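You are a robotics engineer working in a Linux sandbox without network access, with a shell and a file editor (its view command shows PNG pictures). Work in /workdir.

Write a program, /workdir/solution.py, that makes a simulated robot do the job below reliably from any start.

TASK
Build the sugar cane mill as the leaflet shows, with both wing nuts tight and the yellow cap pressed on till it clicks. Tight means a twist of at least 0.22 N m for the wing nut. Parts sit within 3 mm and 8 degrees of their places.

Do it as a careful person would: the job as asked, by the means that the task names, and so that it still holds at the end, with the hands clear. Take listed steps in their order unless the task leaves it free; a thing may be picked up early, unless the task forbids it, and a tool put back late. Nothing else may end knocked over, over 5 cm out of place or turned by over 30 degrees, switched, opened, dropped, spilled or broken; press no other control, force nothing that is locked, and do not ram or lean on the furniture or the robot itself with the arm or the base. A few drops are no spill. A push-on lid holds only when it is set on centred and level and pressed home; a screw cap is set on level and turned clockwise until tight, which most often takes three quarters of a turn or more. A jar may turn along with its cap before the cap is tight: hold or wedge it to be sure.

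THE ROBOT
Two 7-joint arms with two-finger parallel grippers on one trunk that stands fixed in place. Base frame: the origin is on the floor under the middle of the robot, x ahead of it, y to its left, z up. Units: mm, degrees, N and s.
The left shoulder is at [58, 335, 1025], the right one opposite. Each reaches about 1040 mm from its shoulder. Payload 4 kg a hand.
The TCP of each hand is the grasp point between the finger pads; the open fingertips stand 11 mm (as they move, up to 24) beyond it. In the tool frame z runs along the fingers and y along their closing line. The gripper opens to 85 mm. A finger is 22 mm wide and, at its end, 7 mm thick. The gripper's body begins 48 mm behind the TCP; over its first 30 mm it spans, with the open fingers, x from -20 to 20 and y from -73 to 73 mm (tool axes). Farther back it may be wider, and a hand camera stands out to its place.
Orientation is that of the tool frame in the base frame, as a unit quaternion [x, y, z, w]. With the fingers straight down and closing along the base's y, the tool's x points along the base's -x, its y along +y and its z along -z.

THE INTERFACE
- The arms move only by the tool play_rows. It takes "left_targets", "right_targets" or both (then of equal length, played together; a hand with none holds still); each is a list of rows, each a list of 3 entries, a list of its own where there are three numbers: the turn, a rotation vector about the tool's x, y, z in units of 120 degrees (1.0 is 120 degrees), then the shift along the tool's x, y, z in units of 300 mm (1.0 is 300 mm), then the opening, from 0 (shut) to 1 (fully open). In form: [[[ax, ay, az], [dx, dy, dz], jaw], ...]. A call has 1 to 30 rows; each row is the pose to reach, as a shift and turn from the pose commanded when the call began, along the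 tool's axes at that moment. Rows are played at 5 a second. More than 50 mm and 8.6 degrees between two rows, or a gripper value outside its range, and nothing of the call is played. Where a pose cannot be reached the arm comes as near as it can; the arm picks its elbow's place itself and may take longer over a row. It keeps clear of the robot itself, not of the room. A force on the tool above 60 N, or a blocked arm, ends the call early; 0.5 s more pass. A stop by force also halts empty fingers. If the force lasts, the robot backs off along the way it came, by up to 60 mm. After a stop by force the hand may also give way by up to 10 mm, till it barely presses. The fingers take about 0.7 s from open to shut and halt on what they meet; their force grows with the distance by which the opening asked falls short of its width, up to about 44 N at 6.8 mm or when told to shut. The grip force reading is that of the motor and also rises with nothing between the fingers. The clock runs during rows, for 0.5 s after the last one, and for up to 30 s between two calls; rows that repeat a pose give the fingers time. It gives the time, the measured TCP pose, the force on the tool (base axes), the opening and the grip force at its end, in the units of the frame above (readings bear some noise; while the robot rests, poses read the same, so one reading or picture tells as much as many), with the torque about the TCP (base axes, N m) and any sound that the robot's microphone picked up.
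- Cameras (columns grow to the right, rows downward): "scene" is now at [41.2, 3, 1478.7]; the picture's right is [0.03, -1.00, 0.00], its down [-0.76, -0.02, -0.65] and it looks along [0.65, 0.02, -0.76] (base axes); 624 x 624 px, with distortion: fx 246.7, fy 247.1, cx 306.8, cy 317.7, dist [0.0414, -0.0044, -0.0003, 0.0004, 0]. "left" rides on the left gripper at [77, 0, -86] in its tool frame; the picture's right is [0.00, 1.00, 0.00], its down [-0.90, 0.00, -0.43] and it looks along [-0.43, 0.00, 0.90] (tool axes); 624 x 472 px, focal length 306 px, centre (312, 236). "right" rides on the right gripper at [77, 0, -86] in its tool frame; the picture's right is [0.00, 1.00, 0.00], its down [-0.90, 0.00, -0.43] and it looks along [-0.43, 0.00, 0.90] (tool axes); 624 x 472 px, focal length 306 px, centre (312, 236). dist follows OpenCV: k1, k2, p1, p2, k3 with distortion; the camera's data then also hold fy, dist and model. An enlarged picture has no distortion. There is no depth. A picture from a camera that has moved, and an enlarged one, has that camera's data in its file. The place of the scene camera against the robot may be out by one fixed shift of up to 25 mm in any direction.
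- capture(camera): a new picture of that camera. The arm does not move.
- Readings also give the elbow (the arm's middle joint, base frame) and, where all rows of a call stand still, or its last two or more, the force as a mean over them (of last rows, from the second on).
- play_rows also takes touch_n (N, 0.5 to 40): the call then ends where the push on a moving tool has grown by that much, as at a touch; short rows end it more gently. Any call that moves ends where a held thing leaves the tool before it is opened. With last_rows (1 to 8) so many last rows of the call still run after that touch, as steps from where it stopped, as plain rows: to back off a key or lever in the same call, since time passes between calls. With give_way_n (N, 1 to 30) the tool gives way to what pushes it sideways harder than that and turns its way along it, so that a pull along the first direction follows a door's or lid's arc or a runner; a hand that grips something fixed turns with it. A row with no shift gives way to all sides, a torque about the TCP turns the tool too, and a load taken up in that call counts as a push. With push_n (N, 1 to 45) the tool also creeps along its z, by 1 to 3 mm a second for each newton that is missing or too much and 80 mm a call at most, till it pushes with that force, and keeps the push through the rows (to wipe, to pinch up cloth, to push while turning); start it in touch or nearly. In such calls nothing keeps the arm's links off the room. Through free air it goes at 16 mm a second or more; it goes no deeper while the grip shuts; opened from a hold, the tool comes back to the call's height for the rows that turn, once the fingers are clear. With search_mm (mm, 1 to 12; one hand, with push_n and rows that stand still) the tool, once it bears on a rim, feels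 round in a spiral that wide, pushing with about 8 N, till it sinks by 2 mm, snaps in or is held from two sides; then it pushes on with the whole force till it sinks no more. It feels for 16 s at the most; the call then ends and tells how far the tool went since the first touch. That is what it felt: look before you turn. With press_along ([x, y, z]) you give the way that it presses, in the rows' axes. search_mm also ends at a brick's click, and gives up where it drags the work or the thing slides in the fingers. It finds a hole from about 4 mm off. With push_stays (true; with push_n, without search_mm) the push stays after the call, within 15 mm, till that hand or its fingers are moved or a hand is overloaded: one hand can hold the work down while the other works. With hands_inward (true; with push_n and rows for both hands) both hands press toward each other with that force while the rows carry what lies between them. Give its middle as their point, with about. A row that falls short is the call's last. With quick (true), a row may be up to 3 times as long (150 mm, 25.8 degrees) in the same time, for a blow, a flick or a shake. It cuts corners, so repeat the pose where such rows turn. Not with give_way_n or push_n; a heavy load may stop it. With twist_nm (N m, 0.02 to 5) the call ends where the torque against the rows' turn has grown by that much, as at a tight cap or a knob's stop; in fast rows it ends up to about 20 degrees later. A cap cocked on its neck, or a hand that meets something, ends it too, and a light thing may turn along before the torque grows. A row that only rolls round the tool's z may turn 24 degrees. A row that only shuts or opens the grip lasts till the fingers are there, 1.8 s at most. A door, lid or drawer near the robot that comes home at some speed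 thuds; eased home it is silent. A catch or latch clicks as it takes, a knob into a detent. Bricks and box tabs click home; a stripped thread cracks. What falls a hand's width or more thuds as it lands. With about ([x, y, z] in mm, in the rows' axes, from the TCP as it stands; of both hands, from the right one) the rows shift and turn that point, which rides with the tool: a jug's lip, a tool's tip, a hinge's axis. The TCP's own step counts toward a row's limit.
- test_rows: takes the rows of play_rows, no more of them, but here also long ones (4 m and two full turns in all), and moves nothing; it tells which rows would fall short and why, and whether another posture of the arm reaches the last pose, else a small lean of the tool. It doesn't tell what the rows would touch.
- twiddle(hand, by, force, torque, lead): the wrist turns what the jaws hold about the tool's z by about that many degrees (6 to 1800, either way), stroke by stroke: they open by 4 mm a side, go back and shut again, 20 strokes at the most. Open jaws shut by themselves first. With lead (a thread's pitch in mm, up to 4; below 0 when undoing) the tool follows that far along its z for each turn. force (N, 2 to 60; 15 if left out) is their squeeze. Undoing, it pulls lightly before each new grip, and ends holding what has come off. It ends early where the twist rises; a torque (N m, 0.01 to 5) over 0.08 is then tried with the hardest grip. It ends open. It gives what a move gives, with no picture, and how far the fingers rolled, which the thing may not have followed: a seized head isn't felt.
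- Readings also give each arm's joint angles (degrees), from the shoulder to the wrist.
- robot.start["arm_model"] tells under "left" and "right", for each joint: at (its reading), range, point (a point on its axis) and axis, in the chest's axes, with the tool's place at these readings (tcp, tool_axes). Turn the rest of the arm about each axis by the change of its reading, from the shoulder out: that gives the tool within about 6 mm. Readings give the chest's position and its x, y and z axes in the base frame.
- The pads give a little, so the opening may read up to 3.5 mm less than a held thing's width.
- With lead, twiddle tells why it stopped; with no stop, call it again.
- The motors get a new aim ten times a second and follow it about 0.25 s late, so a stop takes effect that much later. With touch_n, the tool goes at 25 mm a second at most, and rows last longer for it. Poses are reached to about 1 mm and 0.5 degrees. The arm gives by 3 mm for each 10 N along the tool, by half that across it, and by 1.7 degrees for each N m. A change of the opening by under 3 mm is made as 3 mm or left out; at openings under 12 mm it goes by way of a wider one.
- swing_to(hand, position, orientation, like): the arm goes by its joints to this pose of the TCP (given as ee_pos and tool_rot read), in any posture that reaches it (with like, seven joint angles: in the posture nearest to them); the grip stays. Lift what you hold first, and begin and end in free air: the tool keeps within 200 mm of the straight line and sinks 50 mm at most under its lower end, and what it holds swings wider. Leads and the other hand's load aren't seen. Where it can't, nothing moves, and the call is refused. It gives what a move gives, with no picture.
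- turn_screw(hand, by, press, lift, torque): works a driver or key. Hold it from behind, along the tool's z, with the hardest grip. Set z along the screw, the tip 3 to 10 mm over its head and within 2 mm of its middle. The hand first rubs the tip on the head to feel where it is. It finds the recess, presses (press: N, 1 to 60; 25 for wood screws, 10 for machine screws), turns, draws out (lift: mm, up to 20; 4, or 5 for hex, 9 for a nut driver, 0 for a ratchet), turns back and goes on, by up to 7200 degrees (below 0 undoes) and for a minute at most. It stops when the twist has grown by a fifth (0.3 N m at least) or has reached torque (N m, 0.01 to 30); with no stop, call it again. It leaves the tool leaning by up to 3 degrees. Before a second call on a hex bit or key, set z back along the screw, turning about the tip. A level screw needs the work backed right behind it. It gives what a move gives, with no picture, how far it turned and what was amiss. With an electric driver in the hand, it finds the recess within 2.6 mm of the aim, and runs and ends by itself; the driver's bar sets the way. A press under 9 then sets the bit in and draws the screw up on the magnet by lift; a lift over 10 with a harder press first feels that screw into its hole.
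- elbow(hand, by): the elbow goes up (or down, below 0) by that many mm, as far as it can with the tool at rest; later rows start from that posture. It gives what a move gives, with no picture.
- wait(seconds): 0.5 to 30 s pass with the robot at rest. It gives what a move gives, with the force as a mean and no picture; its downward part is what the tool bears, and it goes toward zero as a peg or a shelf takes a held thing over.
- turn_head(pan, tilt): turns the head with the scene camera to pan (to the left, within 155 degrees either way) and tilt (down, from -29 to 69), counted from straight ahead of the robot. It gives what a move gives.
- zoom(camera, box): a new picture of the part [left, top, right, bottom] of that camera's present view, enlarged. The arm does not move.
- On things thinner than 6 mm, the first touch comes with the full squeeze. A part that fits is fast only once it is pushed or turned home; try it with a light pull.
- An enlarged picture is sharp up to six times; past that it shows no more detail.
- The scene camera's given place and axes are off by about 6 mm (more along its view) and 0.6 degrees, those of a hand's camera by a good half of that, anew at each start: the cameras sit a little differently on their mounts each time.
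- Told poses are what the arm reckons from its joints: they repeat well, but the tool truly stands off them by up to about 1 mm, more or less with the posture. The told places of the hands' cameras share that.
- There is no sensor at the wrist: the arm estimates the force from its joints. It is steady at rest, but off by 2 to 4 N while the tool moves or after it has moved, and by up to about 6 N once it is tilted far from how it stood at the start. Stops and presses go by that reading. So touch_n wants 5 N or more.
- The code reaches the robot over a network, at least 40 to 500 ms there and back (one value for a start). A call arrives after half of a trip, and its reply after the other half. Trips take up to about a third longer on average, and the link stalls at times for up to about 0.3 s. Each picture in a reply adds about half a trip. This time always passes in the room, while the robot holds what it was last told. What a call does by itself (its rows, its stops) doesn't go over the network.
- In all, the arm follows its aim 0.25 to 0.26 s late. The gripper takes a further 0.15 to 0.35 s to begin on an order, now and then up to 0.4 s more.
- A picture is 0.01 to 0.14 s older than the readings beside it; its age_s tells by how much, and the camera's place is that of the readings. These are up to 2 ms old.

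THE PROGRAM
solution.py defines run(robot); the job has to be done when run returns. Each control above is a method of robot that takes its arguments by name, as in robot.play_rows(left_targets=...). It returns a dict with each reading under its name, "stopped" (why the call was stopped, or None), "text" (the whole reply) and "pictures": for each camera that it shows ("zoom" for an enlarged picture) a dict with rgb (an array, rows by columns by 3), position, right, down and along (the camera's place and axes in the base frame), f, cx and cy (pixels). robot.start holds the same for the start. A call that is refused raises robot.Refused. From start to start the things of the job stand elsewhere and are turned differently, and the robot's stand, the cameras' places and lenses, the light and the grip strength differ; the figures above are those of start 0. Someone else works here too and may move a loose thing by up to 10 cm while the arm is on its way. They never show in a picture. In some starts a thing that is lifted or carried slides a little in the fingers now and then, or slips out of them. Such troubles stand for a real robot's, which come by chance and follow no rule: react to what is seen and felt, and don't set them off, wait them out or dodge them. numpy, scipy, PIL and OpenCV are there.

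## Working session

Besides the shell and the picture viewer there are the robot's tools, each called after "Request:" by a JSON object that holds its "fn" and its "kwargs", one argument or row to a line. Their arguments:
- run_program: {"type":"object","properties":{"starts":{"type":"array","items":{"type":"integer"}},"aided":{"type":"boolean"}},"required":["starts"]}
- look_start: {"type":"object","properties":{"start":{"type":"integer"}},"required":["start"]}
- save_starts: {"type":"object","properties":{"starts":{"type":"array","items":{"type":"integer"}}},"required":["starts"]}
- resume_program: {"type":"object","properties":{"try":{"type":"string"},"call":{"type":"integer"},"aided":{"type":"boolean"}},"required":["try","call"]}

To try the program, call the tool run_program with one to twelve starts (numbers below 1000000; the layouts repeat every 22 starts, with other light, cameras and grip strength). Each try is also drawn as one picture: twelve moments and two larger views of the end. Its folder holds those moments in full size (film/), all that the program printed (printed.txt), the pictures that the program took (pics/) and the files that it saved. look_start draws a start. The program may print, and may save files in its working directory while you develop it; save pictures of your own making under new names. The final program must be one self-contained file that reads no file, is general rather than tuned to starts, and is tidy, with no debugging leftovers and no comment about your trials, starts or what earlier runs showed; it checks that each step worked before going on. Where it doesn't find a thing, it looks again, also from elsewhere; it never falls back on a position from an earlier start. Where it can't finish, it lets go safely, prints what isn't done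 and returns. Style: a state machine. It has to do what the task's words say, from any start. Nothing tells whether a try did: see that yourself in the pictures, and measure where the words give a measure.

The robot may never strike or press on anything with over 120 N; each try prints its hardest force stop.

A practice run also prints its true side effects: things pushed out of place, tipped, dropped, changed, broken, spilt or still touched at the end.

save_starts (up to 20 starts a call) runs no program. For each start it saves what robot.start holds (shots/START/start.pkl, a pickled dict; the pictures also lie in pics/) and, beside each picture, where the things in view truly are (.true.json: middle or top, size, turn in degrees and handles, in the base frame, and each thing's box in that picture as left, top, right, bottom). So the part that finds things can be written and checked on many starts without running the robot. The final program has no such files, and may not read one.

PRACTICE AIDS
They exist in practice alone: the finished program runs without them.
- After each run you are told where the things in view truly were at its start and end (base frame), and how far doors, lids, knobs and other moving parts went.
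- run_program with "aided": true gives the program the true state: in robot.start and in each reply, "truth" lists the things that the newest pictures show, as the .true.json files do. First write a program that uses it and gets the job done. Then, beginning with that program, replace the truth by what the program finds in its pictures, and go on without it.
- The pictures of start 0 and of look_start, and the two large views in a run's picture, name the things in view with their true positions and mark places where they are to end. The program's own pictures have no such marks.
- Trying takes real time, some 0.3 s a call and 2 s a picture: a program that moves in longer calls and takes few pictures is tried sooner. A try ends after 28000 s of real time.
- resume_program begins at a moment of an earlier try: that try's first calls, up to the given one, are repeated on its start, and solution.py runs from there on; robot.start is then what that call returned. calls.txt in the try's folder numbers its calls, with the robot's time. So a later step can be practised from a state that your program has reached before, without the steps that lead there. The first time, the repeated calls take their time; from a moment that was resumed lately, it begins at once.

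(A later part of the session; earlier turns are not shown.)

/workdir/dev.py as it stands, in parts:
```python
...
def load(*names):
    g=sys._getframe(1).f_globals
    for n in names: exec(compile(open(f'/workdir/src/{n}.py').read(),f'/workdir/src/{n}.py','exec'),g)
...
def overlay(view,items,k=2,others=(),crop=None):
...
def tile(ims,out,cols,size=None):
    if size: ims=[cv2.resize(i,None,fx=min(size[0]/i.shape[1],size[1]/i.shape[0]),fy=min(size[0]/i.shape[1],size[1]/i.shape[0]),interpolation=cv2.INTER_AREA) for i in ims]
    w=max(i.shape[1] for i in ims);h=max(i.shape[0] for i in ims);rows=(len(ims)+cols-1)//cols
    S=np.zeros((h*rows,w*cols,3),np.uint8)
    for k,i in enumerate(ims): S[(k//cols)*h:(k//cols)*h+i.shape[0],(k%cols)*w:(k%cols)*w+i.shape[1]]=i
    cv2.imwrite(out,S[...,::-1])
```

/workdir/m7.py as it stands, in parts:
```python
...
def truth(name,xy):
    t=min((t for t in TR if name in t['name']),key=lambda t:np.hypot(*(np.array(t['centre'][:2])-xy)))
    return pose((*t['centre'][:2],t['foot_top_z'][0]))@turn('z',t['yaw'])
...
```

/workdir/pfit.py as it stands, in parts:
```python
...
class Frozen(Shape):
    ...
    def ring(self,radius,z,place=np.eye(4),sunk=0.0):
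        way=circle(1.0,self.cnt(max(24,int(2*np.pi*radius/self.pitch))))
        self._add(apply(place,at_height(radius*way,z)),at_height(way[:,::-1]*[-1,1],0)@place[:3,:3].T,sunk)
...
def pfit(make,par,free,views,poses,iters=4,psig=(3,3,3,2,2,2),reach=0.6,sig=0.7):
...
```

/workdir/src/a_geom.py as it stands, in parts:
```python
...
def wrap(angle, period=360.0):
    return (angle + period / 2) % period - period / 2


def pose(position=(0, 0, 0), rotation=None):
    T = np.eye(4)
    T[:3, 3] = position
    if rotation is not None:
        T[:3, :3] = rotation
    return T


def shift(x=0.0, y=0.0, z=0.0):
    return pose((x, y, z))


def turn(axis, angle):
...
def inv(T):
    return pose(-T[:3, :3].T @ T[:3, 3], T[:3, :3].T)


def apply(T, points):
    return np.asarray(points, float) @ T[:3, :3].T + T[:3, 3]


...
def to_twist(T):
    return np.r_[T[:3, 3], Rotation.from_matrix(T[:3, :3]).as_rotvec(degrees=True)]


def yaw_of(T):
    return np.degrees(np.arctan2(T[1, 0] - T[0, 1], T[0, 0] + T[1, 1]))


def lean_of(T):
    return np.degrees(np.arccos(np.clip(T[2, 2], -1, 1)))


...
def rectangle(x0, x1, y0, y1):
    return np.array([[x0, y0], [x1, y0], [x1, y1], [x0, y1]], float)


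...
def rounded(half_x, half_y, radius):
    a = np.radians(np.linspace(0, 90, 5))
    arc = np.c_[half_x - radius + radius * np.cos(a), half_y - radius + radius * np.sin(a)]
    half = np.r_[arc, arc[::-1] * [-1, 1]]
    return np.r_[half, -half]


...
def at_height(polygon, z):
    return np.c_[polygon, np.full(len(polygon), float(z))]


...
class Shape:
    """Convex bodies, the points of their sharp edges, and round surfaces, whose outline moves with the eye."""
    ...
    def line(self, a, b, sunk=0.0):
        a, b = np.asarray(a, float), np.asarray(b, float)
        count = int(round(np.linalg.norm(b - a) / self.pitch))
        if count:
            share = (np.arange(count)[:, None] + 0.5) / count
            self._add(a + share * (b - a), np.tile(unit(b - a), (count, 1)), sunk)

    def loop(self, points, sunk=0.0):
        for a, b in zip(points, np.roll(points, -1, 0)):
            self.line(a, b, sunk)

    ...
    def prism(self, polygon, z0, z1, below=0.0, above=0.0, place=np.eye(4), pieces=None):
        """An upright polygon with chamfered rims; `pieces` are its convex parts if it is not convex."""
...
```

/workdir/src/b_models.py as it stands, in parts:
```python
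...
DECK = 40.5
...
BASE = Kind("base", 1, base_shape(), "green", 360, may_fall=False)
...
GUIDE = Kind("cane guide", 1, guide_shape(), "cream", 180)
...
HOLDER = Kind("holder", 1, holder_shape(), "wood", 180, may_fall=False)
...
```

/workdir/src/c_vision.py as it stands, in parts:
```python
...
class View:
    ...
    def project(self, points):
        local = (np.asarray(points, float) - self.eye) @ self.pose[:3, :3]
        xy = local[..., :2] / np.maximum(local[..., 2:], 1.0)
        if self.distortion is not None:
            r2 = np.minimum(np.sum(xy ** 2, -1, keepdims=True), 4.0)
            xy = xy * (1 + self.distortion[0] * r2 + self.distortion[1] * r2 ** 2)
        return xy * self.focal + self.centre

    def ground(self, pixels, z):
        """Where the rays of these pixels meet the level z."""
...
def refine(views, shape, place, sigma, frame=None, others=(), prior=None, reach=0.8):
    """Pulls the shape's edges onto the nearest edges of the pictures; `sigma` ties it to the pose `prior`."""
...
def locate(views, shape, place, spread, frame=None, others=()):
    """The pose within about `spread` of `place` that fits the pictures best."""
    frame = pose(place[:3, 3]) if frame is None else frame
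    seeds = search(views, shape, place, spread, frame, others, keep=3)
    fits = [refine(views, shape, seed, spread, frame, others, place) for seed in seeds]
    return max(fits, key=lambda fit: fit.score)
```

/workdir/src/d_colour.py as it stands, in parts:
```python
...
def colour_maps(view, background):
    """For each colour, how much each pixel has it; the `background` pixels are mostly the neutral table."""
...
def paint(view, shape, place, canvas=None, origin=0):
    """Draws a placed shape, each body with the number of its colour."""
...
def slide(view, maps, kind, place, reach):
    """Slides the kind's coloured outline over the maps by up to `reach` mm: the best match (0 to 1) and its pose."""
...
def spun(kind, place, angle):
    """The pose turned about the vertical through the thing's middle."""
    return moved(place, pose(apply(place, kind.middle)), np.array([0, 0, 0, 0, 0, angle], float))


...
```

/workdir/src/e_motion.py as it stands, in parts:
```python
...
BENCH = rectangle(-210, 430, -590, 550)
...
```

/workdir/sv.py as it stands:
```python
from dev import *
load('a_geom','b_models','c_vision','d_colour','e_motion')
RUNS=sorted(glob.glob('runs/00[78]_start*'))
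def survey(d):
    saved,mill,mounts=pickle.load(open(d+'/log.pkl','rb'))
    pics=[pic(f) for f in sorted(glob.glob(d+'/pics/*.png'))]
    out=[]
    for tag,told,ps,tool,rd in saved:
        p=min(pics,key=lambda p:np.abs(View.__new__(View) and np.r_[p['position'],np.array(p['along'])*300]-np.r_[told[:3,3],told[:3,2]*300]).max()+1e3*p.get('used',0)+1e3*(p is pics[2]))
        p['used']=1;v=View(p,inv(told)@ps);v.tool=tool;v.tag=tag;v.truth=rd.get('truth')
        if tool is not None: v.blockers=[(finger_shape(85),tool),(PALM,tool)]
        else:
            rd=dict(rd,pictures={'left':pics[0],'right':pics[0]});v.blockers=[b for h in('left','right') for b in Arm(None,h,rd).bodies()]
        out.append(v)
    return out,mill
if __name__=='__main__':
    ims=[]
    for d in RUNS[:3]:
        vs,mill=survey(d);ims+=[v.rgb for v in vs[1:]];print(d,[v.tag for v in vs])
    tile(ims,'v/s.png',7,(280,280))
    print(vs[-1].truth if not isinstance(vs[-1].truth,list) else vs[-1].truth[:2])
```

View /workdir/v/s.png

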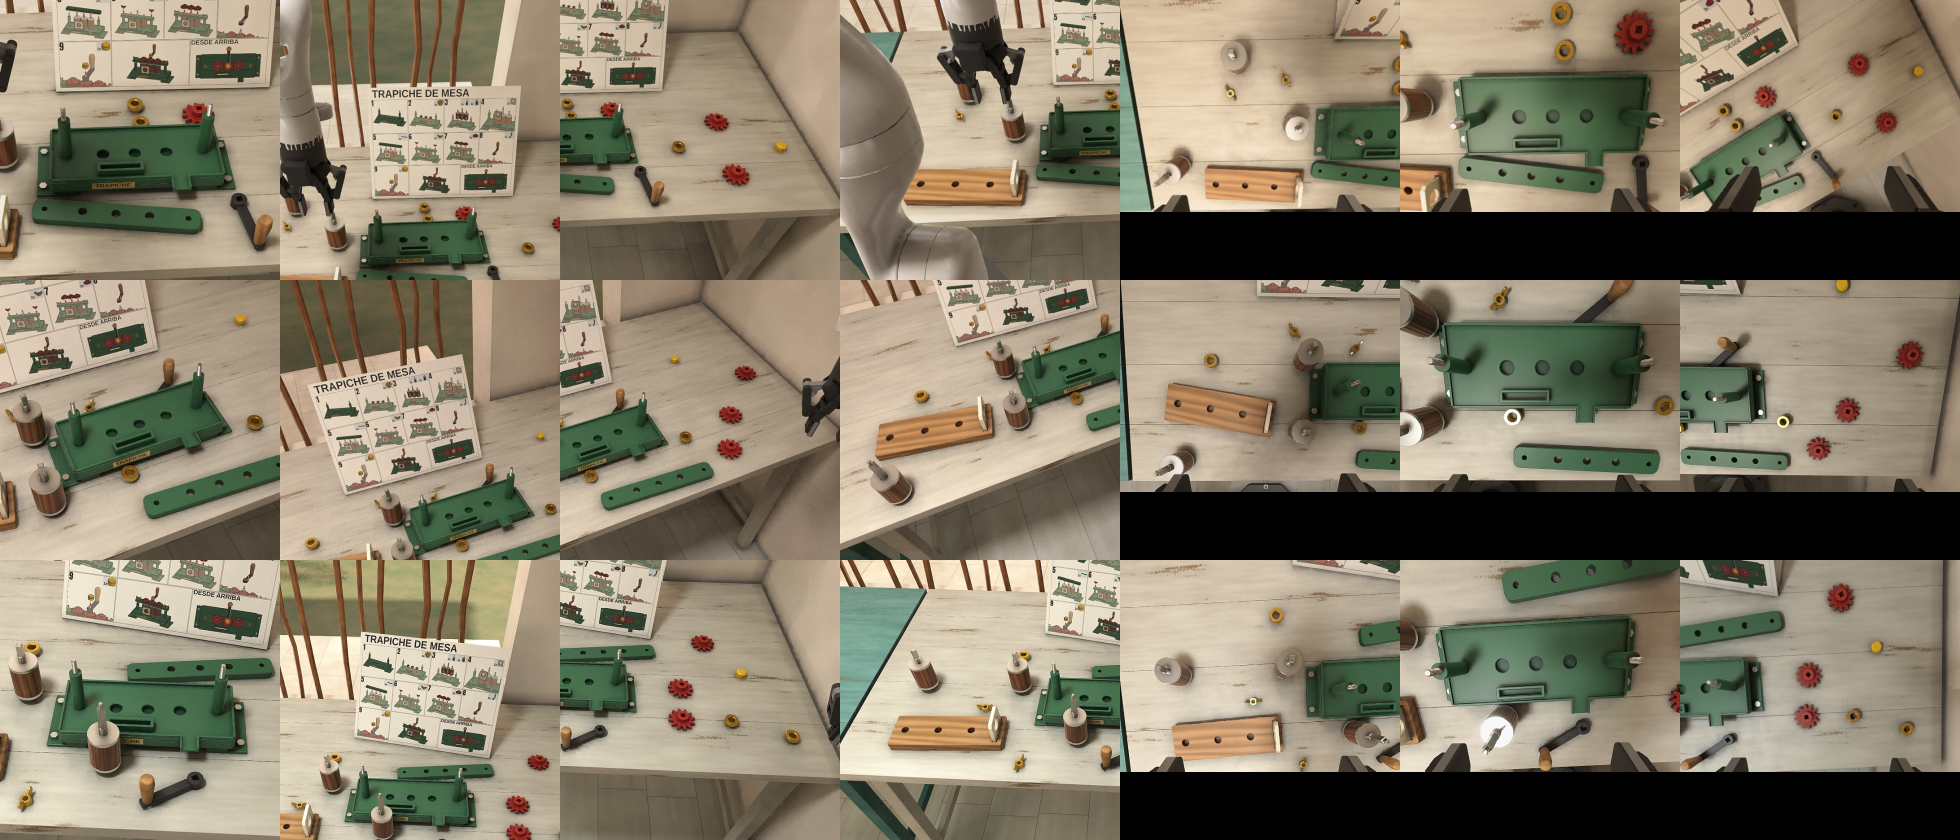

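```bash
cd /workdir && ls runs shots/0 shots/0/pics && ls runs/008_start0 runs/008_start0/pics && cat runs/008_start0/printed.txt | head -30; cat shots/0/pics/*scene.true.json | head -c 3000
```

```text
runs:
002_start0
003_start0
004_start0
005_start0
006_start1
006_start2
006_start3
006_start4
007_start16
007_start6
008_start0
008_start10
008_start15
008_start2
008_start3
008_start5

shots/0:
pics
start.pkl

shots/0/pics:
000_left.json
000_left.png
000_left.true.json
000_right.json
000_right.png
000_right.true.json
000_scene.json
000_scene.png
000_scene.true.json
runs/008_start0:
calls.txt
film
film.png
log.pkl
pics
printed.txt
solution.py

runs/008_start0/pics:
000_left.json
000_left.png
000_right.json
000_right.png
000_scene.json
000_scene.png
006_zoom.json
006_zoom.png
008_zoom.json
008_zoom.png
011_scene.json
011_scene.png
012_zoom.json
012_zoom.png
013_zoom.json
013_zoom.png
014_zoom.json
014_zoom.png
015_zoom.json
015_zoom.png
018_zoom.json
018_zoom.png
020_zoom.json
020_zoom.png
024_zoom.json
024_zoom.png
left [ 312.89  541.42 1004.9 ] [-43.   6.  -3. 108.   0.  66.  -0.] 8.0
right [ 385.09 -386.6  1004.9 ] [-13.   6.  -3. 108.   0.  66.  -0.] 15.9
left [-0.29  2.87  1.81 -0.31 -0.17  0.34]
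right [ 1.08  0.98 -7.57  0.2   0.25 -0.2 ]
left at [ 630.  317. 1125.] [ 0.5 -1.4  0.6 -0.2 -0.2 -0.2] [-12.  23. -20.  68.   9.  70.  -4.] [ 1. 21.  0. 69. -1. 70.  2.] 29.7
left at [642.  36. 991.] [-0.4 -0.3  0.5  0.1 -0.   0. ] [ 22.  45. -16.  52.  17.  76. -33.] [ 29.  44.   0.  52.   5.  75. -27.] 33.8
left at [ 313.  541. 1005.] [ 0.6 -0.5  0.6 -0.1  0.3  0.1] [-32.   6.   9. 109.  -1.  65.   2.] [-40.   6.   0. 108.  -0.  66.  -0.] 39.5
right at [ 601. -263. 1125.] [ 0.5 -0.6  1.5 -0.1 -0.3  0.2] [  6.  18.  -5.  74.   7.  69. -15.] [  9.  18.   0.  74.   4.  69. -13.] 43.5
{"time_s": 0.0, "things": [{"name": "brass bush", "centre": [860.0, 272.0, 729.0], "size": [30.0, 30.0, 19.0], "yaw": -77.0, "tilt": 0, "foot_top_z": [720.0, 739.0]}, {"name": "short roller", "centre": [746.0, 256.0, 782.0], "size": [50.0, 50.0, 124.0], "yaw": -95.0, "tilt": 0, "foot_top_z": [720.0, 844.0], "box": [244, 281, 260, 305]}, {"name": "red gear wheel", "centre": [614.0, -231.0, 731.0], "size": [61.0, 61.0, 22.0], "yaw": -84.0, "tilt": 0, "foot_top_z": [720.0, 742.0], "box": [367, 324, 383, 338]}, {"name": "brass bush", "centre": [610.0, -342.0, 729.0], "size": [30.0, 30.0, 19.0], "yaw": -159.0, "tilt": 0, "foot_top_z": [720.0, 739.0], "box": [401, 327, 410, 335]}, {"name": "long drive roller", "centre": [595.0, 104.0, 796.0], "size": [50.0, 50.0, 152.0], "yaw": 127.0, "tilt": 0, "foot_top_z": [720.0, 872.0], "box": [278, 305, 293, 336]}, {"name": "red gear wheel", "centre": [880.0, -323.0, 731.0], "size": [61.0, 61.0, 22.0], "yaw": 120.0, "tilt": 0, "foot_top_z": [720.0, 742.0]}, {"name": "brass bush", "centre": [572.0, -468.0, 729.0], "size": [30.0, 30.0, 19.0], "yaw": 114.0, "tilt": 0, "foot_top_z": [720.0, 739.0], "box": [439, 336, 449, 344]}, {"name": "short roller", "centre":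 [742.0, 492.0, 782.0], "size": [50.0, 50.0, 124.0], "yaw": 63.0, "tilt": 0, "foot_top_z": [720.0, 844.0], "box": [183, 279, 202, 304]}, {"name": "red gear wheel", "centre": [711.0, -241.0, 731.0], "size": [61.0, 61.0, 22.0], "yaw": 140.0, "tilt": 0, "foot_top_z": [720.0, 742.0], "box": [367, 305, 382, 318]}, {"name": "cane guide", "centre": [598.0, 285.0, 759.0], "size": [64.0, 8.0, 70.0], "yaw": 2.0, "tilt": 0, "foot_top_z": [724.0, 794.0], "box": [233, 313, 241, 335]}, {"name": "top beam", "centre": [821.0, -51.0, 728.0], "size": [272.0, 42.0, 16.0], "yaw": 96.0, "tilt": 0, "foot_top_z": [720.0, 736.0], "box": [295, 285, 358, 296]}, {"name": "mill crank", "centre": [547.0, -4.0, 755.0], "size": [111.0, 26.0, 70.0], "yaw": 120.0, "tilt": 0, "foot_top_z": [720.0, 790.0], "box": [301, 334, 328, 351]}, {"name": "wing nut", "centre": [675.0, 332.0, 730.0], "size": [40.0, 18.0, 20.0], "yaw": -90.0, "tilt": 0, "foot_top_z": [720.0, 740.0], "box": [226, 311, 236, 317]}, {"name": "wing nut", "centre": [519.0, 221.0, 730.0], "size": [40.0, 18.0, 20.0], "yaw": -19.0, "tilt": 0, "foot_top_z": [720.0, 740.0], "box": [249, 342, 255, 351]}, {"name": "yellow shaft cap", "centre": [767.0, -401.0, 728.0], "size": [24.0, 24.0, 17.0], "yaw": -95.0, "tilt": 0, "foot_top_z": [720.0, 737.0], "box": [408, 299, 415, 305]}]}
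```

```bash
cd /workdir && cat > s1.py <<'E'
from sv import *
import time
out={};ims=[]
for d in RUNS:
    vs,mill=survey(d);V={v.tag:v for v in vs}
    def grid(v): return np.stack(np.meshgrid(*map(np.arange,v.size)),-1)
    def maps(v,mill):
        g=apply(inv(mill),v.ground(grid(v),720));bg=(g[...,0]>-190)&(g[...,0]<200)&(abs(g[...,1])<500)&(paint(v,BASE.shape,mill)==0)
        return colour_maps(v,bg)
    t=time.time()
    v=V['sbase'];m=maps(v,mill);s=max([slide(v,m,BASE,spun(BASE,mill,a),35) for a in range(-8,9,2)],key=lambda r:r[0])
    f=locate([v],BASE.shape,s[1],[8,8,8,0.6,0.6,2])
    h=V['base'];m=maps(h,f.pose);p=shift(*f.pose[:2,3],760.5)@turn('z',yaw_of(f.pose));s2=slide(h,m,BASE,p,50)
    f2=locate([h],BASE.shape,s2[1],[8,8,3,0.3,0.3,2])
    # scene calibration
    start=pose(f2.pose[:3,3]-f.pose[:3,3]);
    g=locate([v],BASE.shape,pose(f.pose[:3,3]-f2.pose[:3,3])@f2.pose,[10,10,10,0.5,0.5,0.5],pose(f.pose[:3,3]))
    print(d[5:],'%.2f %.2f | %.2f %.2f %.2f'%(s[0],f.score,s2[0],f2.score,g.score),f2.pose[:3,3],round(yaw_of(f2.pose),1),round(lean_of(f2.pose),2),'scene off',to_twist(inv(f2.pose)@g.pose).round(1),round(time.time()-t,1))
    mount=inv(v.told)@f2.pose@inv(g.pose)@v.told
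    out[d]=(f2.pose,mount)
    ims+=[overlay(h,[(BASE.shape,f2.pose)],1),overlay(v,[(BASE.shape,g.pose)],1)]
pickle.dump(out,open('cal.pkl','wb'))
tile(ims[:6],'v/s.png',3,(624,560))
E
python s1.py
```

```text
007_start16 0.85 0.74 | 0.53 0.77 0.73 [565.34 479.66 759.52] 45.0 0.02 scene off [23.  18.3 -2.5  0.1 -0.5  0.2] 1.5
007_start6 0.87 0.75 | 0.62 0.80 0.75 [ 638.65 -261.63  761.04] -0.0 0.13 scene off [-19.6  -1.4  -8.7  -0.1  -0.    0. ] 1.5
008_start0 0.63 0.76 | 0.60 0.81 0.76 [690.46  40.03 760.42] -0.1 0.03 scene off [ 5.1 -8.4  5.4 -0.  -0.2 -0.3] 1.4
008_start10 0.84 0.76 | 0.61 0.80 0.76 [641.61 -59.37 760.75] 0.0 0.25 scene off [ 24.3 -15.1  -7.3   0.3  -0.1  -0.5] 1.5
008_start15 0.87 0.73 | 0.73 0.78 0.73 [640.29 -58.53 761.77] 0.1 0.14 scene off [ 7.6 17.2 -4.7 -0.1  0.5  0.1] 1.4
008_start2 0.87 0.75 | 0.60 0.74 0.75 [640.06  39.37 760.02] -0.0 0.09 scene off [-25.7  -5.1  -2.1   0.1  -0.3  -0.2] 1.5
008_start3 0.79 0.77 | 0.55 0.73 0.77 [640.28 -12.14 760.49] -0.1 0.2 scene off [-17.4  30.    0.7   0.4   0.1   0.7] 1.4
008_start5 0.75 0.76 | 0.66 0.79 0.76 [639.6   90.02 760.08] 0.0 0.02 scene off [ 9.3 19.7  2.5  0.1 -0.  -0.1] 1.4
```

View /workdir/v/s.png

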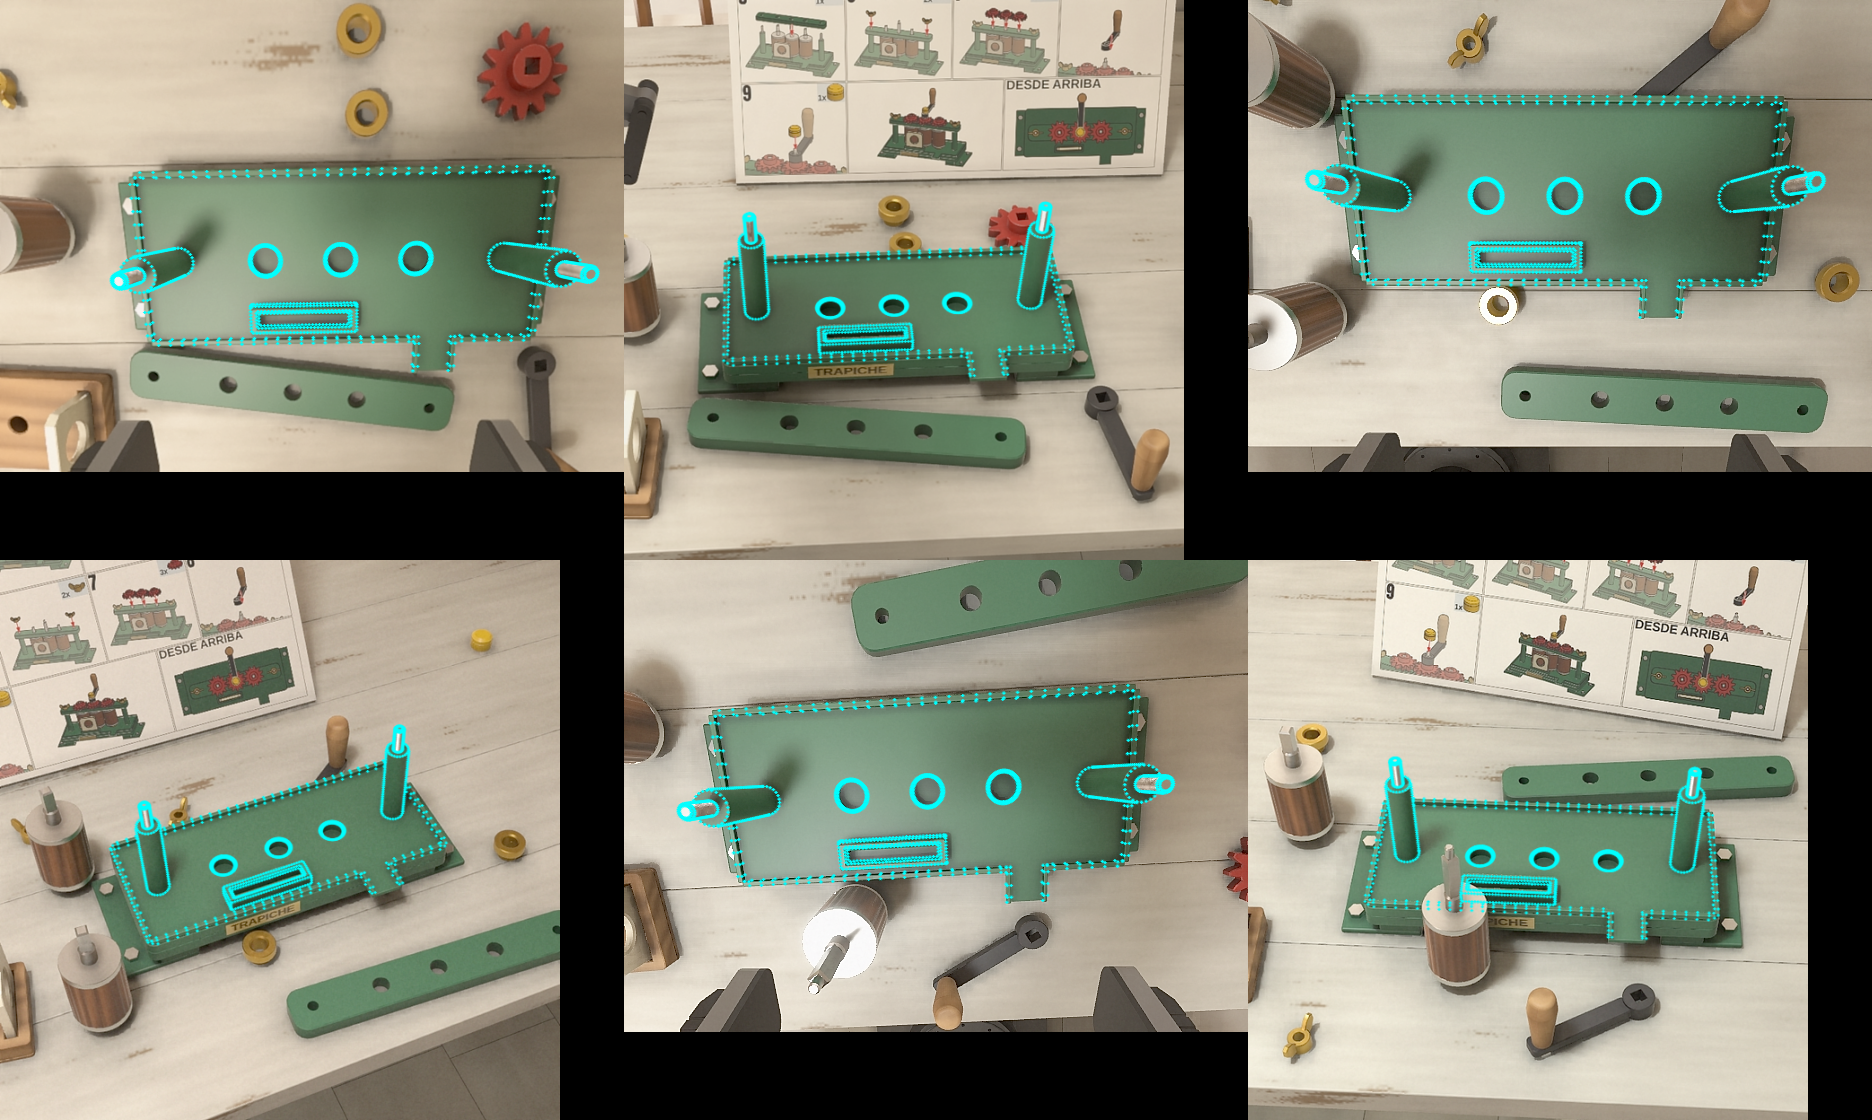

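```bash
cd /workdir && cat >> sv.py <<'E'
def calibrated(d):
    vs,_=survey(d);mill,mount=pickle.load(open('cal.pkl','rb'))[d]
    for v in vs:
        if v.tool is None: v.pose=v.told@mount
    k=int(d.split('start')[1]);truth={}
    for f in glob.glob(f'shots/{k}/pics/*.true.json'):
        for t in json.load(open(f))['things']: truth[(t['name'],tuple(t['centre']))]=t
    return vs,mill,list(truth.values())
def ortho(v,mill,x0,x1,y0,y1,z,res):
    X,Y=np.meshgrid(np.arange(x1,x0,-res),np.arange(y1,y0,-res),indexing='ij')
    uv=v.project(apply(mill,np.stack([X,Y,np.full(X.shape,z)],-1))).astype(np.float32)
    return cv2.remap(v.rgb,uv,None,cv2.INTER_CUBIC)
E
cat > s2.py <<'E'
from sv import *
ims=[]
for d in RUNS:
    vs,mill,tr=calibrated(d);print(d,len(tr))
    mill=shift(*mill[:2,3],760.5)@turn('z',yaw_of(mill))
    im=ortho(vs[0],mill,-300,550,-700,700,-DECK,2.2)
    for v in vs[3:5]:
        o=ortho(v,mill,-300,550,-700,700,-DECK,2.2);m=o.min(2)>0;m=cv2.erode(np.uint8(m),np.ones((5,5)))>0;im[m]=o[m]
    for x in range(-300,551,100): cv2.line(im,(0,int((550-x)/2.2)),(12,int((550-x)/2.2)),(0,255,255));cv2.putText(im,str(x),(12,int((550-x)/2.2)+4),0,0.4,(0,255,255))
    for y in range(-600,701,200): cv2.line(im,(int((700-y)/2.2),0),(int((700-y)/2.2),12),(0,255,255));cv2.putText(im,str(y),(int((700-y)/2.2),24),0,0.4,(0,255,255))
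    cv2.polylines(im,[np.int32([[(700-y)/2.2,(550-x)/2.2] for x,y in BENCH])],True,(255,0,255))
    ims.append(im)
tile(ims,'v/s.png',3)
E
python s2.py
```

```text
runs/007_start16 15
runs/007_start6 15
runs/008_start0 15
runs/008_start10 16
runs/008_start15 16
runs/008_start2 16
runs/008_start3 15
runs/008_start5 16
```

View /workdir/v/s.png

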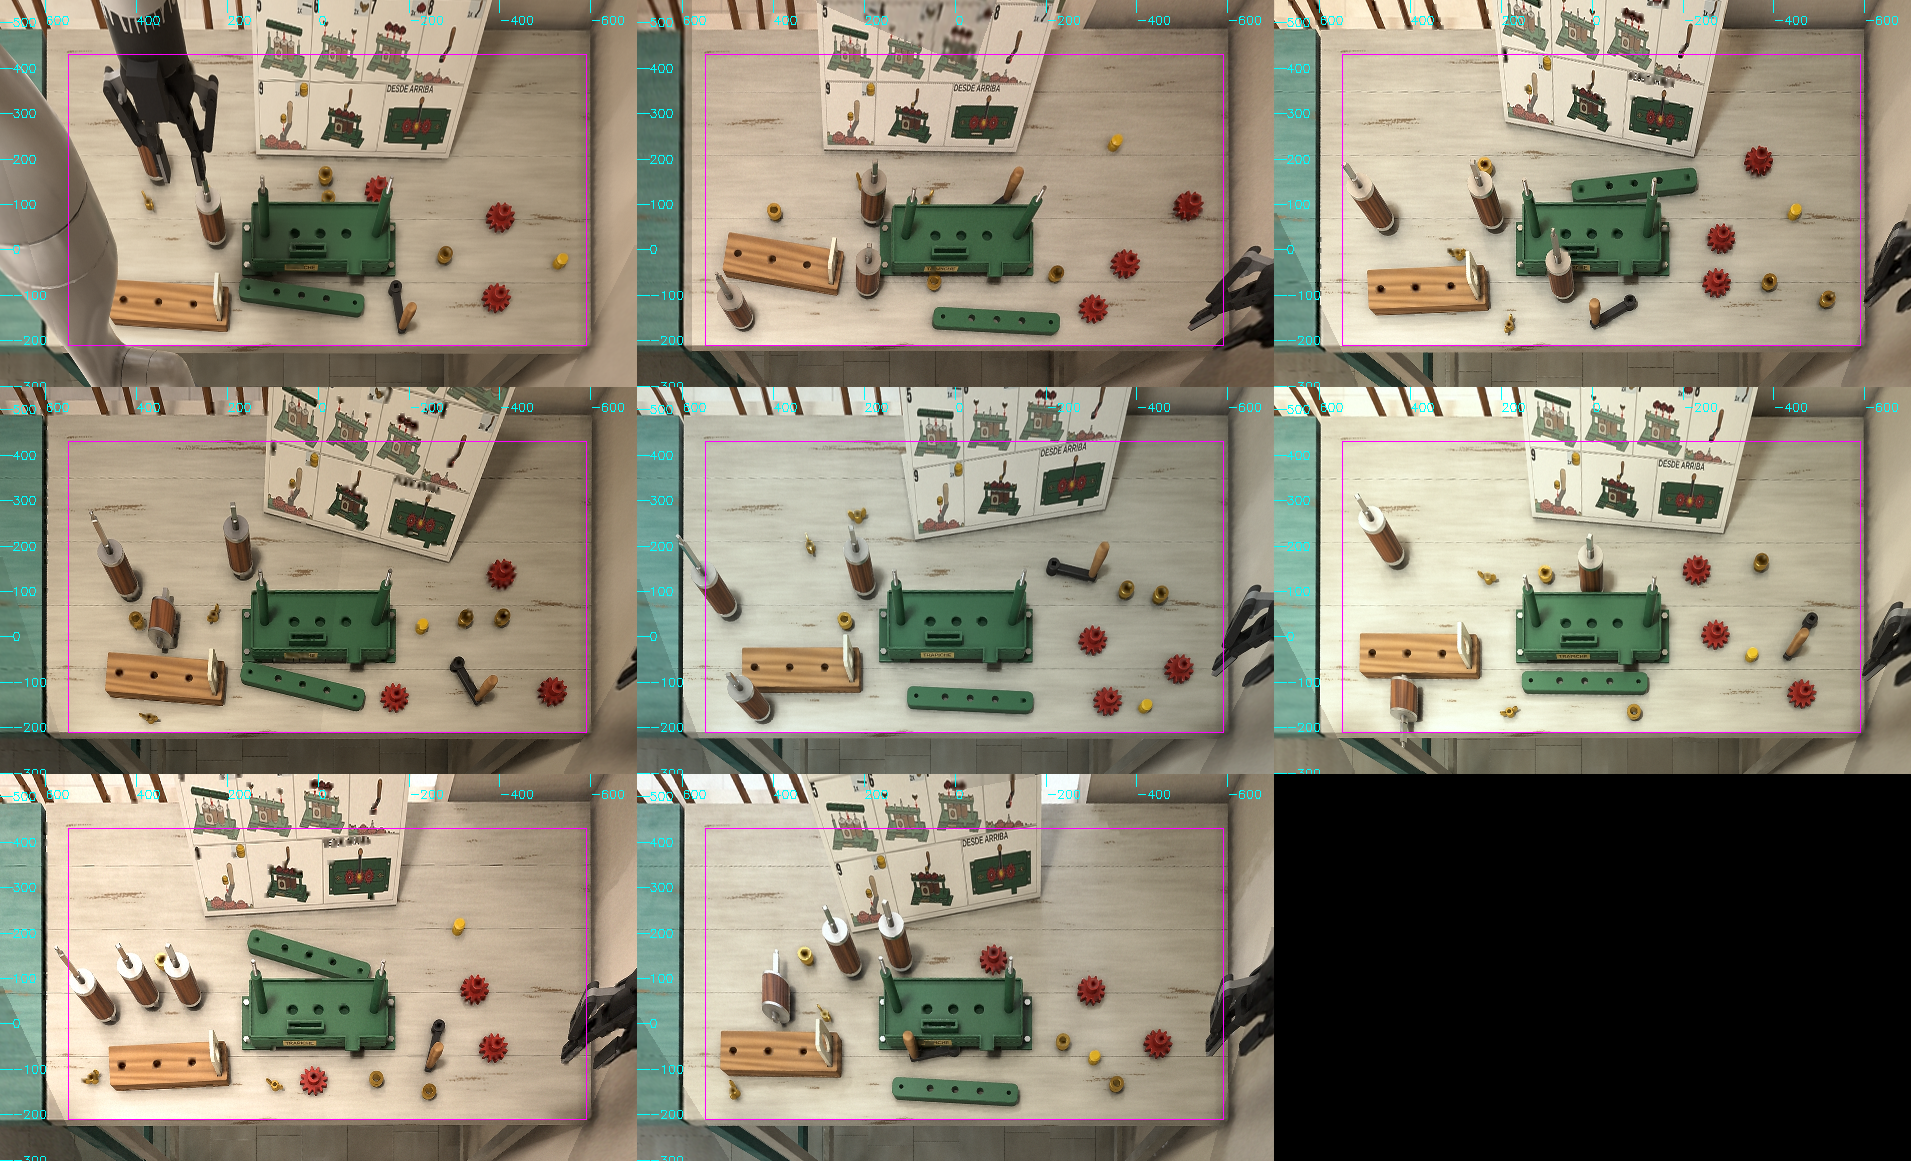

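```bash
cd /workdir && cat pfit.py && cat > s3.py <<'E'
from sv import *
def card(w,h,lean,t=2):
    s=Shape(6.0);s.loop(apply(turn('z',-90)@turn('x',90-lean),at_height(rectangle(-w/2,w/2,0,h),0)));return s
init={'runs/008_start0':(244,-13,-10.6),'runs/007_start6':(217,77,0),'runs/008_start15':(250,-118,9),'runs/008_start2':(247,-78,-4.5)}
ims=[]
for d,(x,y,a) in init.items():
    vs,mill,tr=calibrated(d);v=vs[2];p=shift(*mill[:2,3],720)@turn('z',yaw_of(mill))@shift(x,y)@turn('z',a)
    res=[]
    for lean in range(10,34,3):
        for h in(280,290,300,310):
            f=refine([v],card(422,h,lean),p,[5,5,1,0.1,0.1,1.5],reach=4);res.append((round(f.score,2),lean,h,f.pose))
    res.sort(key=lambda r:-r[0]);print(d,[r[:3] for r in res[:4]])
    ims.append(overlay(v,[(card(422,res[0][2],res[0][1]),res[0][3])],1))
tile(ims,'v/s.png',2)
E
python s3.py
```

```text
from dev import *
load('a_geom','c_vision')
from scipy.spatial import cKDTree
class Frozen(Shape):
    counts=None
    def __init__(s,pitch): Shape.__init__(s,pitch); s.k=0
    def cnt(s,n):
        if Frozen.rec: Frozen.counts.append(n); return n
        s.k+=1; return Frozen.counts[s.k-1]
    def line(self,a,b,sunk=0.0):
        a,b=np.asarray(a,float),np.asarray(b,float)
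        count=self.cnt(int(round(np.linalg.norm(b-a)/self.pitch)))
        if count:
            share=(np.arange(count)[:,None]+0.5)/count
            self._add(a+share*(b-a),np.tile(unit(b-a),(count,1)),sunk)
    def ring(self,radius,z,place=np.eye(4),sunk=0.0):
        way=circle(1.0,self.cnt(max(24,int(2*np.pi*radius/self.pitch))))
        self._add(apply(place,at_height(radius*way,z)),at_height(way[:,::-1]*[-1,1],0)@place[:3,:3].T,sunk)
    def lathe(self,profile,x=0.0,y=0.0,rings=None):
        if Frozen.rec: self.solids.append(Solid(np.vstack([at_height(circle(r)+[x,y],z) for r,z in profile])))
        for k in range(len(profile)) if rings is None else rings: self.ring(*profile[k],shift(x,y))
        for (r0,z0),(r1,z1) in zip(profile,profile[1:]):
            count=self.cnt(int((z1-z0)/self.pitch) if z1-z0>2 else 0)
            for share in (np.arange(count)+0.5)/max(count,1):
                self.rounds.append((x,y,z0+share*(z1-z0),r0+share*(r1-r0),(r1-r0)/(z1-z0)))
    def allpts(self,eye):
        P=[self.points]
        if self.rounds:
            x,y,z,r,slope=np.array(self.rounds).T
            tw=np.arctan2(eye[1]-y,eye[0]-x);c=(r+slope*(eye[2]-z))/np.maximum(np.hypot(eye[0]-x,eye[1]-y),1e-6)
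            for side in(-1,1):
                a=tw+side*np.arccos(np.clip(c,-1,1));P.append(np.c_[x+r*np.cos(a),y+r*np.sin(a),z])
        return np.vstack(P)
class NS:
    def __init__(s,d): s.__dict__.update(d)
def pfit(make,par,free,views,poses,iters=4,psig=(3,3,3,2,2,2),reach=0.6,sig=0.7):
    par=dict(par);poses=list(poses);p0=np.array([par[k] for k in free],float);prior=list(poses)
    for it in range(iters):
        Frozen.rec=True;Frozen.counts=[];sh=make(NS(par),Frozen);Frozen.rec=False
        var=[make(NS({**par,k:par[k]+0.01}),Frozen) for k in free]
        n=len(free);H=np.zeros((n,n));g=np.zeros(n);sc=[]
        for i,v in enumerate(views):
            f=refine([v],sh,poses[i],np.array(psig,float),prior=prior[i],reach=reach);poses[i]=f.pose;sc.append(f.score)
            if not f.matches: continue
            _,pts,tg,nr,tr=f.matches[0];eye=apply(inv(f.pose),v.eye);A=sh.allpts(eye)
            idx=cKDTree(A).query(pts)[1]
            base=v.project(apply(f.pose,A[idx]))
            J=np.stack([np.sum((v.project(apply(f.pose,s.allpts(eye)[idx]))-base)*nr,1)/0.01 for s in var],1)
            K=np.stack([np.sum((v.project(apply(f.pose@from_twist(0.01*d),A[idx]))-base)*nr,1)/0.01 for d in np.eye(6)],1)
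            r=np.sum((tg-base)*nr,1)
            KK=K.T@(K*tr[:,None])+np.diag(1/np.array(psig,float)**2);KJ=K.T@(J*tr[:,None]);Kr=K.T@(tr*r)-to_twist(inv(prior[i])@f.pose)/np.array(psig,float)**2
            H+=J.T@(J*tr[:,None])-KJ.T@np.linalg.solve(KK,KJ);g+=J.T@(tr*r)-KJ.T@np.linalg.solve(KK,Kr)
        cur=np.array([par[k] for k in free],float)
        H+=np.eye(n)/sig**2;g+=(p0-cur)/sig**2
        d=np.linalg.solve(H,g)
        for k,x in zip(free,cur+d): par[k]=float(x)
    sd=np.sqrt(np.diag(np.linalg.inv(H)))
    print(', '.join(f'{k}={par[k]:.2f}({s:.2f})' for k,s in zip(free,sd)));print('scores',np.array(sc))
    return par,poses
runs/008_start0 [(0.83, 31, 300), (0.8, 10, 310), (0.8, 28, 300), (0.78, 10, 280)]
runs/007_start6 [(0.93, 31, 300), (0.82, 28, 300), (0.79, 31, 290), (0.78, 31, 280)]
runs/008_start15 [(0.91, 31, 300), (0.83, 28, 300), (0.76, 25, 300), (0.73, 22, 300)]
runs/008_start2 [(0.91, 31, 300), (0.83, 28, 300), (0.76, 31, 280), (0.76, 31, 290)]
```

```bash
cd /workdir && cat > s3.py <<'E'
from sv import *
from pfit import pfit,Frozen
init={'runs/008_start0':(244,-13,-10.6),'runs/007_start6':(217,77,0),'runs/008_start15':(250,-118,9),'runs/008_start2':(247,-78,-4.5)}
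def card(P,S):
    s=S(6.0);s.loop(apply(turn('z',-90)@turn('x',90-P.lean),at_height(rectangle(-P.w/2,P.w/2,P.b,P.h),0)));return s
class N: w=422;h=300;lean=31;b=1
V=[];Q=[]
for d,(x,y,a) in init.items():
    vs,mill,tr=calibrated(d);v=vs[2];p=shift(*mill[:2,3],720)@turn('z',yaw_of(mill))@shift(x,y)@turn('z',a)
    V.append(v);Q.append(refine([v],card(N,Shape),p,[5,5,1,0.1,0.1,1.5],reach=4).pose)
par,Q=pfit(card,dict(w=422,h=300,lean=31,b=1),['w','h','lean','b'],V,Q,psig=(3,3,0.5,0.1,0.1,1),reach=2,sig=4)
N.w,N.h,N.lean,N.b=[par[k] for k in('w','h','lean','b')]
ims=[overlay(v,[(card(N,Shape),q)],1) for v,q in zip(V,Q)][:2]
vs,mill,tr=calibrated('runs/008_start0');ims+=[overlay(vs[5],[(card(N,Shape),Q[0])],1)]
for d in RUNS[3:6]:
    vs,mill,tr=calibrated(d);t=[t for t in tr if 'holder' in t['name']];print(t)
    if t:
        v=vs[4] if len(ims)<5 else vs[5];p=shift(*t[0]['centre'][:2],720)@turn('z',t[0]['yaw']);ims.append(overlay(v,[(HOLDER.shape,p)],2,crop=40))
tile(ims,'v/s.png',3,(624,560))
E
python s3.py
```

```text
w=420.48(0.53), h=300.32(0.68), lean=30.32(0.20), b=0.41(0.99)
scores [0.85 0.95 0.93 0.92]
[{'name': 'wooden roller holder', 'centre': [539.0, 271.0, 731.0], 'size': [250.0, 84.0, 22.0], 'yaw': -94.0, 'tilt': 0, 'foot_top_z': [720.0, 742.0], 'box': [287, 198, 460, 265]}]
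[{'name': 'wooden roller holder', 'centre': [558.0, 272.0, 731.0], 'size': [250.0, 84.0, 22.0], 'yaw': -90.0, 'tilt': 0, 'foot_top_z': [720.0, 742.0], 'box': [335, 208, 523, 268]}]
[{'name': 'wooden roller holder', 'centre': [590.0, 412.0, 731.0], 'size': [250.0, 84.0, 22.0], 'yaw': -90.0, 'tilt': 0, 'foot_top_z': [720.0, 742.0], 'box': [305, 204, 463, 256]}]
```

View /workdir/v/s.png

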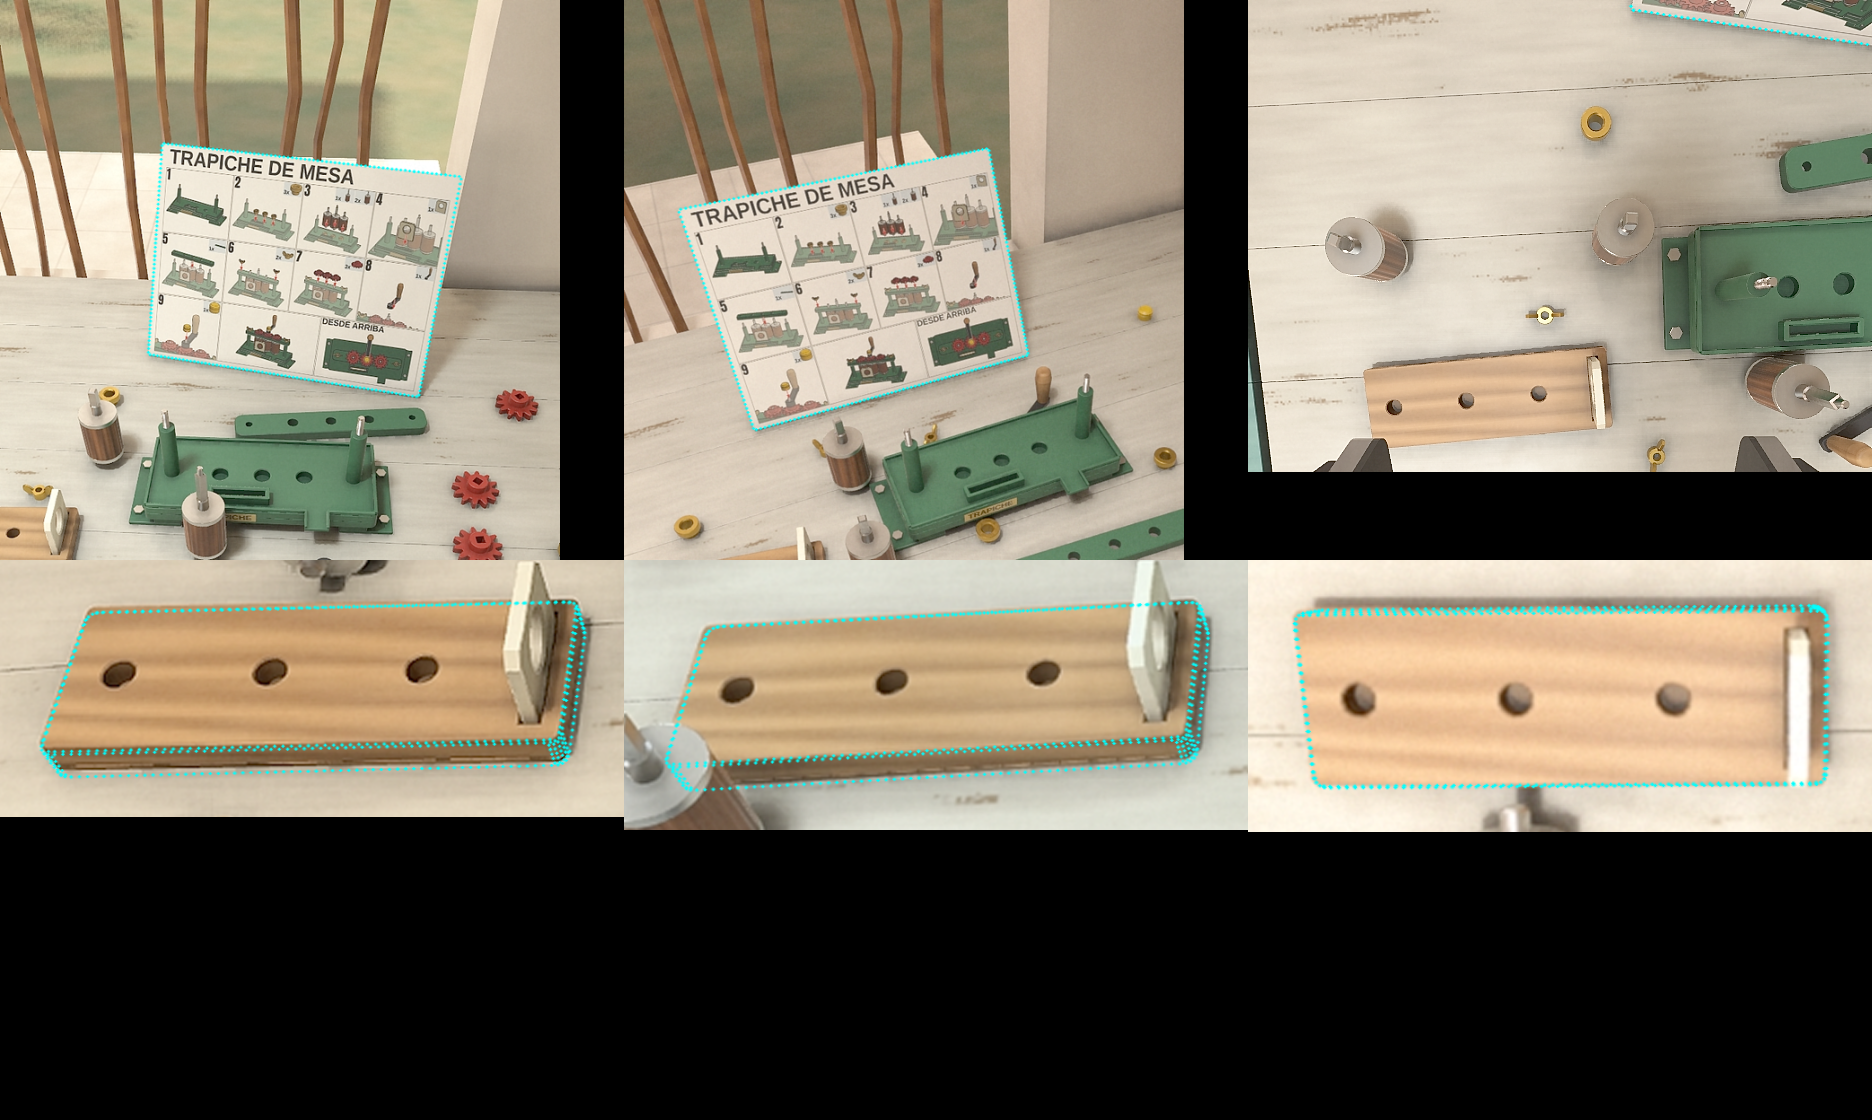

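```bash
cd /workdir && cat >> sv.py <<'E'
NAMES={'brass bush':'BUSH','short roller':'SHORT_ROLLER','long drive roller':'LONG_ROLLER','red gear wheel':'GEAR','cane guide':'GUIDE','top beam':'BEAM','mill crank':'CRANK','wing nut':'NUT','yellow shaft cap':'CAP','wooden roller holder':'HOLDER'}
def true_pose(t):
    k=globals()[NAMES[t['name']]]
    return k,pose(t['centre'])@turn('z',t['yaw'])@turn('y',t['tilt'])@pose(-k.middle)
E
cat > s4.py <<'E'
from sv import *
from pfit import pfit,Frozen
def holder(P,S):
    s=S(3.0);s.prism(rounded(125,42,P.rc),0,22,above=1.0);s.pitch=1.0
    for x in(P.a,P.b,P.c): s.ring(P.r,22,shift(x))
    s.pitch=2;s.loop(at_height(rectangle(110-P.sx,110+P.sx,-P.sy,P.sy),22));return s
V=[];Q=[]
for d in RUNS:
    vs,mill,tr=calibrated(d);g=[t for t in tr if 'guide' in t['name']][0];k,gp=true_pose(g)
    t=[t for t in tr if 'holder' in t['name']]
    p=shift(*g['centre'][:2],720)@turn('z',wrap(g['yaw']-yaw_of(mill),180)+yaw_of(mill)-90)@shift(-110)
    if t: print(to_twist(inv(true_pose(t[0])[1])@gp))
    for v in vs[4:6]: v.blockers=v.blockers+[(GUIDE.shape,gp)];V.append(v);Q.append(refine([v],HOLDER.shape,p,[3,3,1,.1,.1,1],reach=2).pose)
par,Q=pfit(holder,dict(a=-100,b=-25,c=50,r=8,sx=5.5,sy=33,rc=5),['a','b','c','r','sx','sy','rc'],V,Q,psig=(3,3,1,0.1,0.1,1),reach=1.5,sig=3)
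E
python s4.py
```

```text
[110.53   0.64   4.     0.     0.    90.  ]
[110.47   1.2    4.     0.     0.    90.  ]
[110.29  -0.31   4.     0.     0.    90.  ]
[110.   0.   4.   0.   0.  90.]
[110.  -1.   4.   0.   0.  90.]
[109.98   1.92   4.     0.     0.    90.  ]
a=-97.23(0.11), b=-22.61(0.11), c=51.88(0.11), r=7.81(0.04), sx=6.38(0.08), sy=33.86(0.19), rc=4.64(0.17)
scores [0.84 0.88 0.9  0.89 0.9  0.86 0.9  0.84 0.84 0.87 0.9  0.84 0.89 0.84 0.9  0.89]
```

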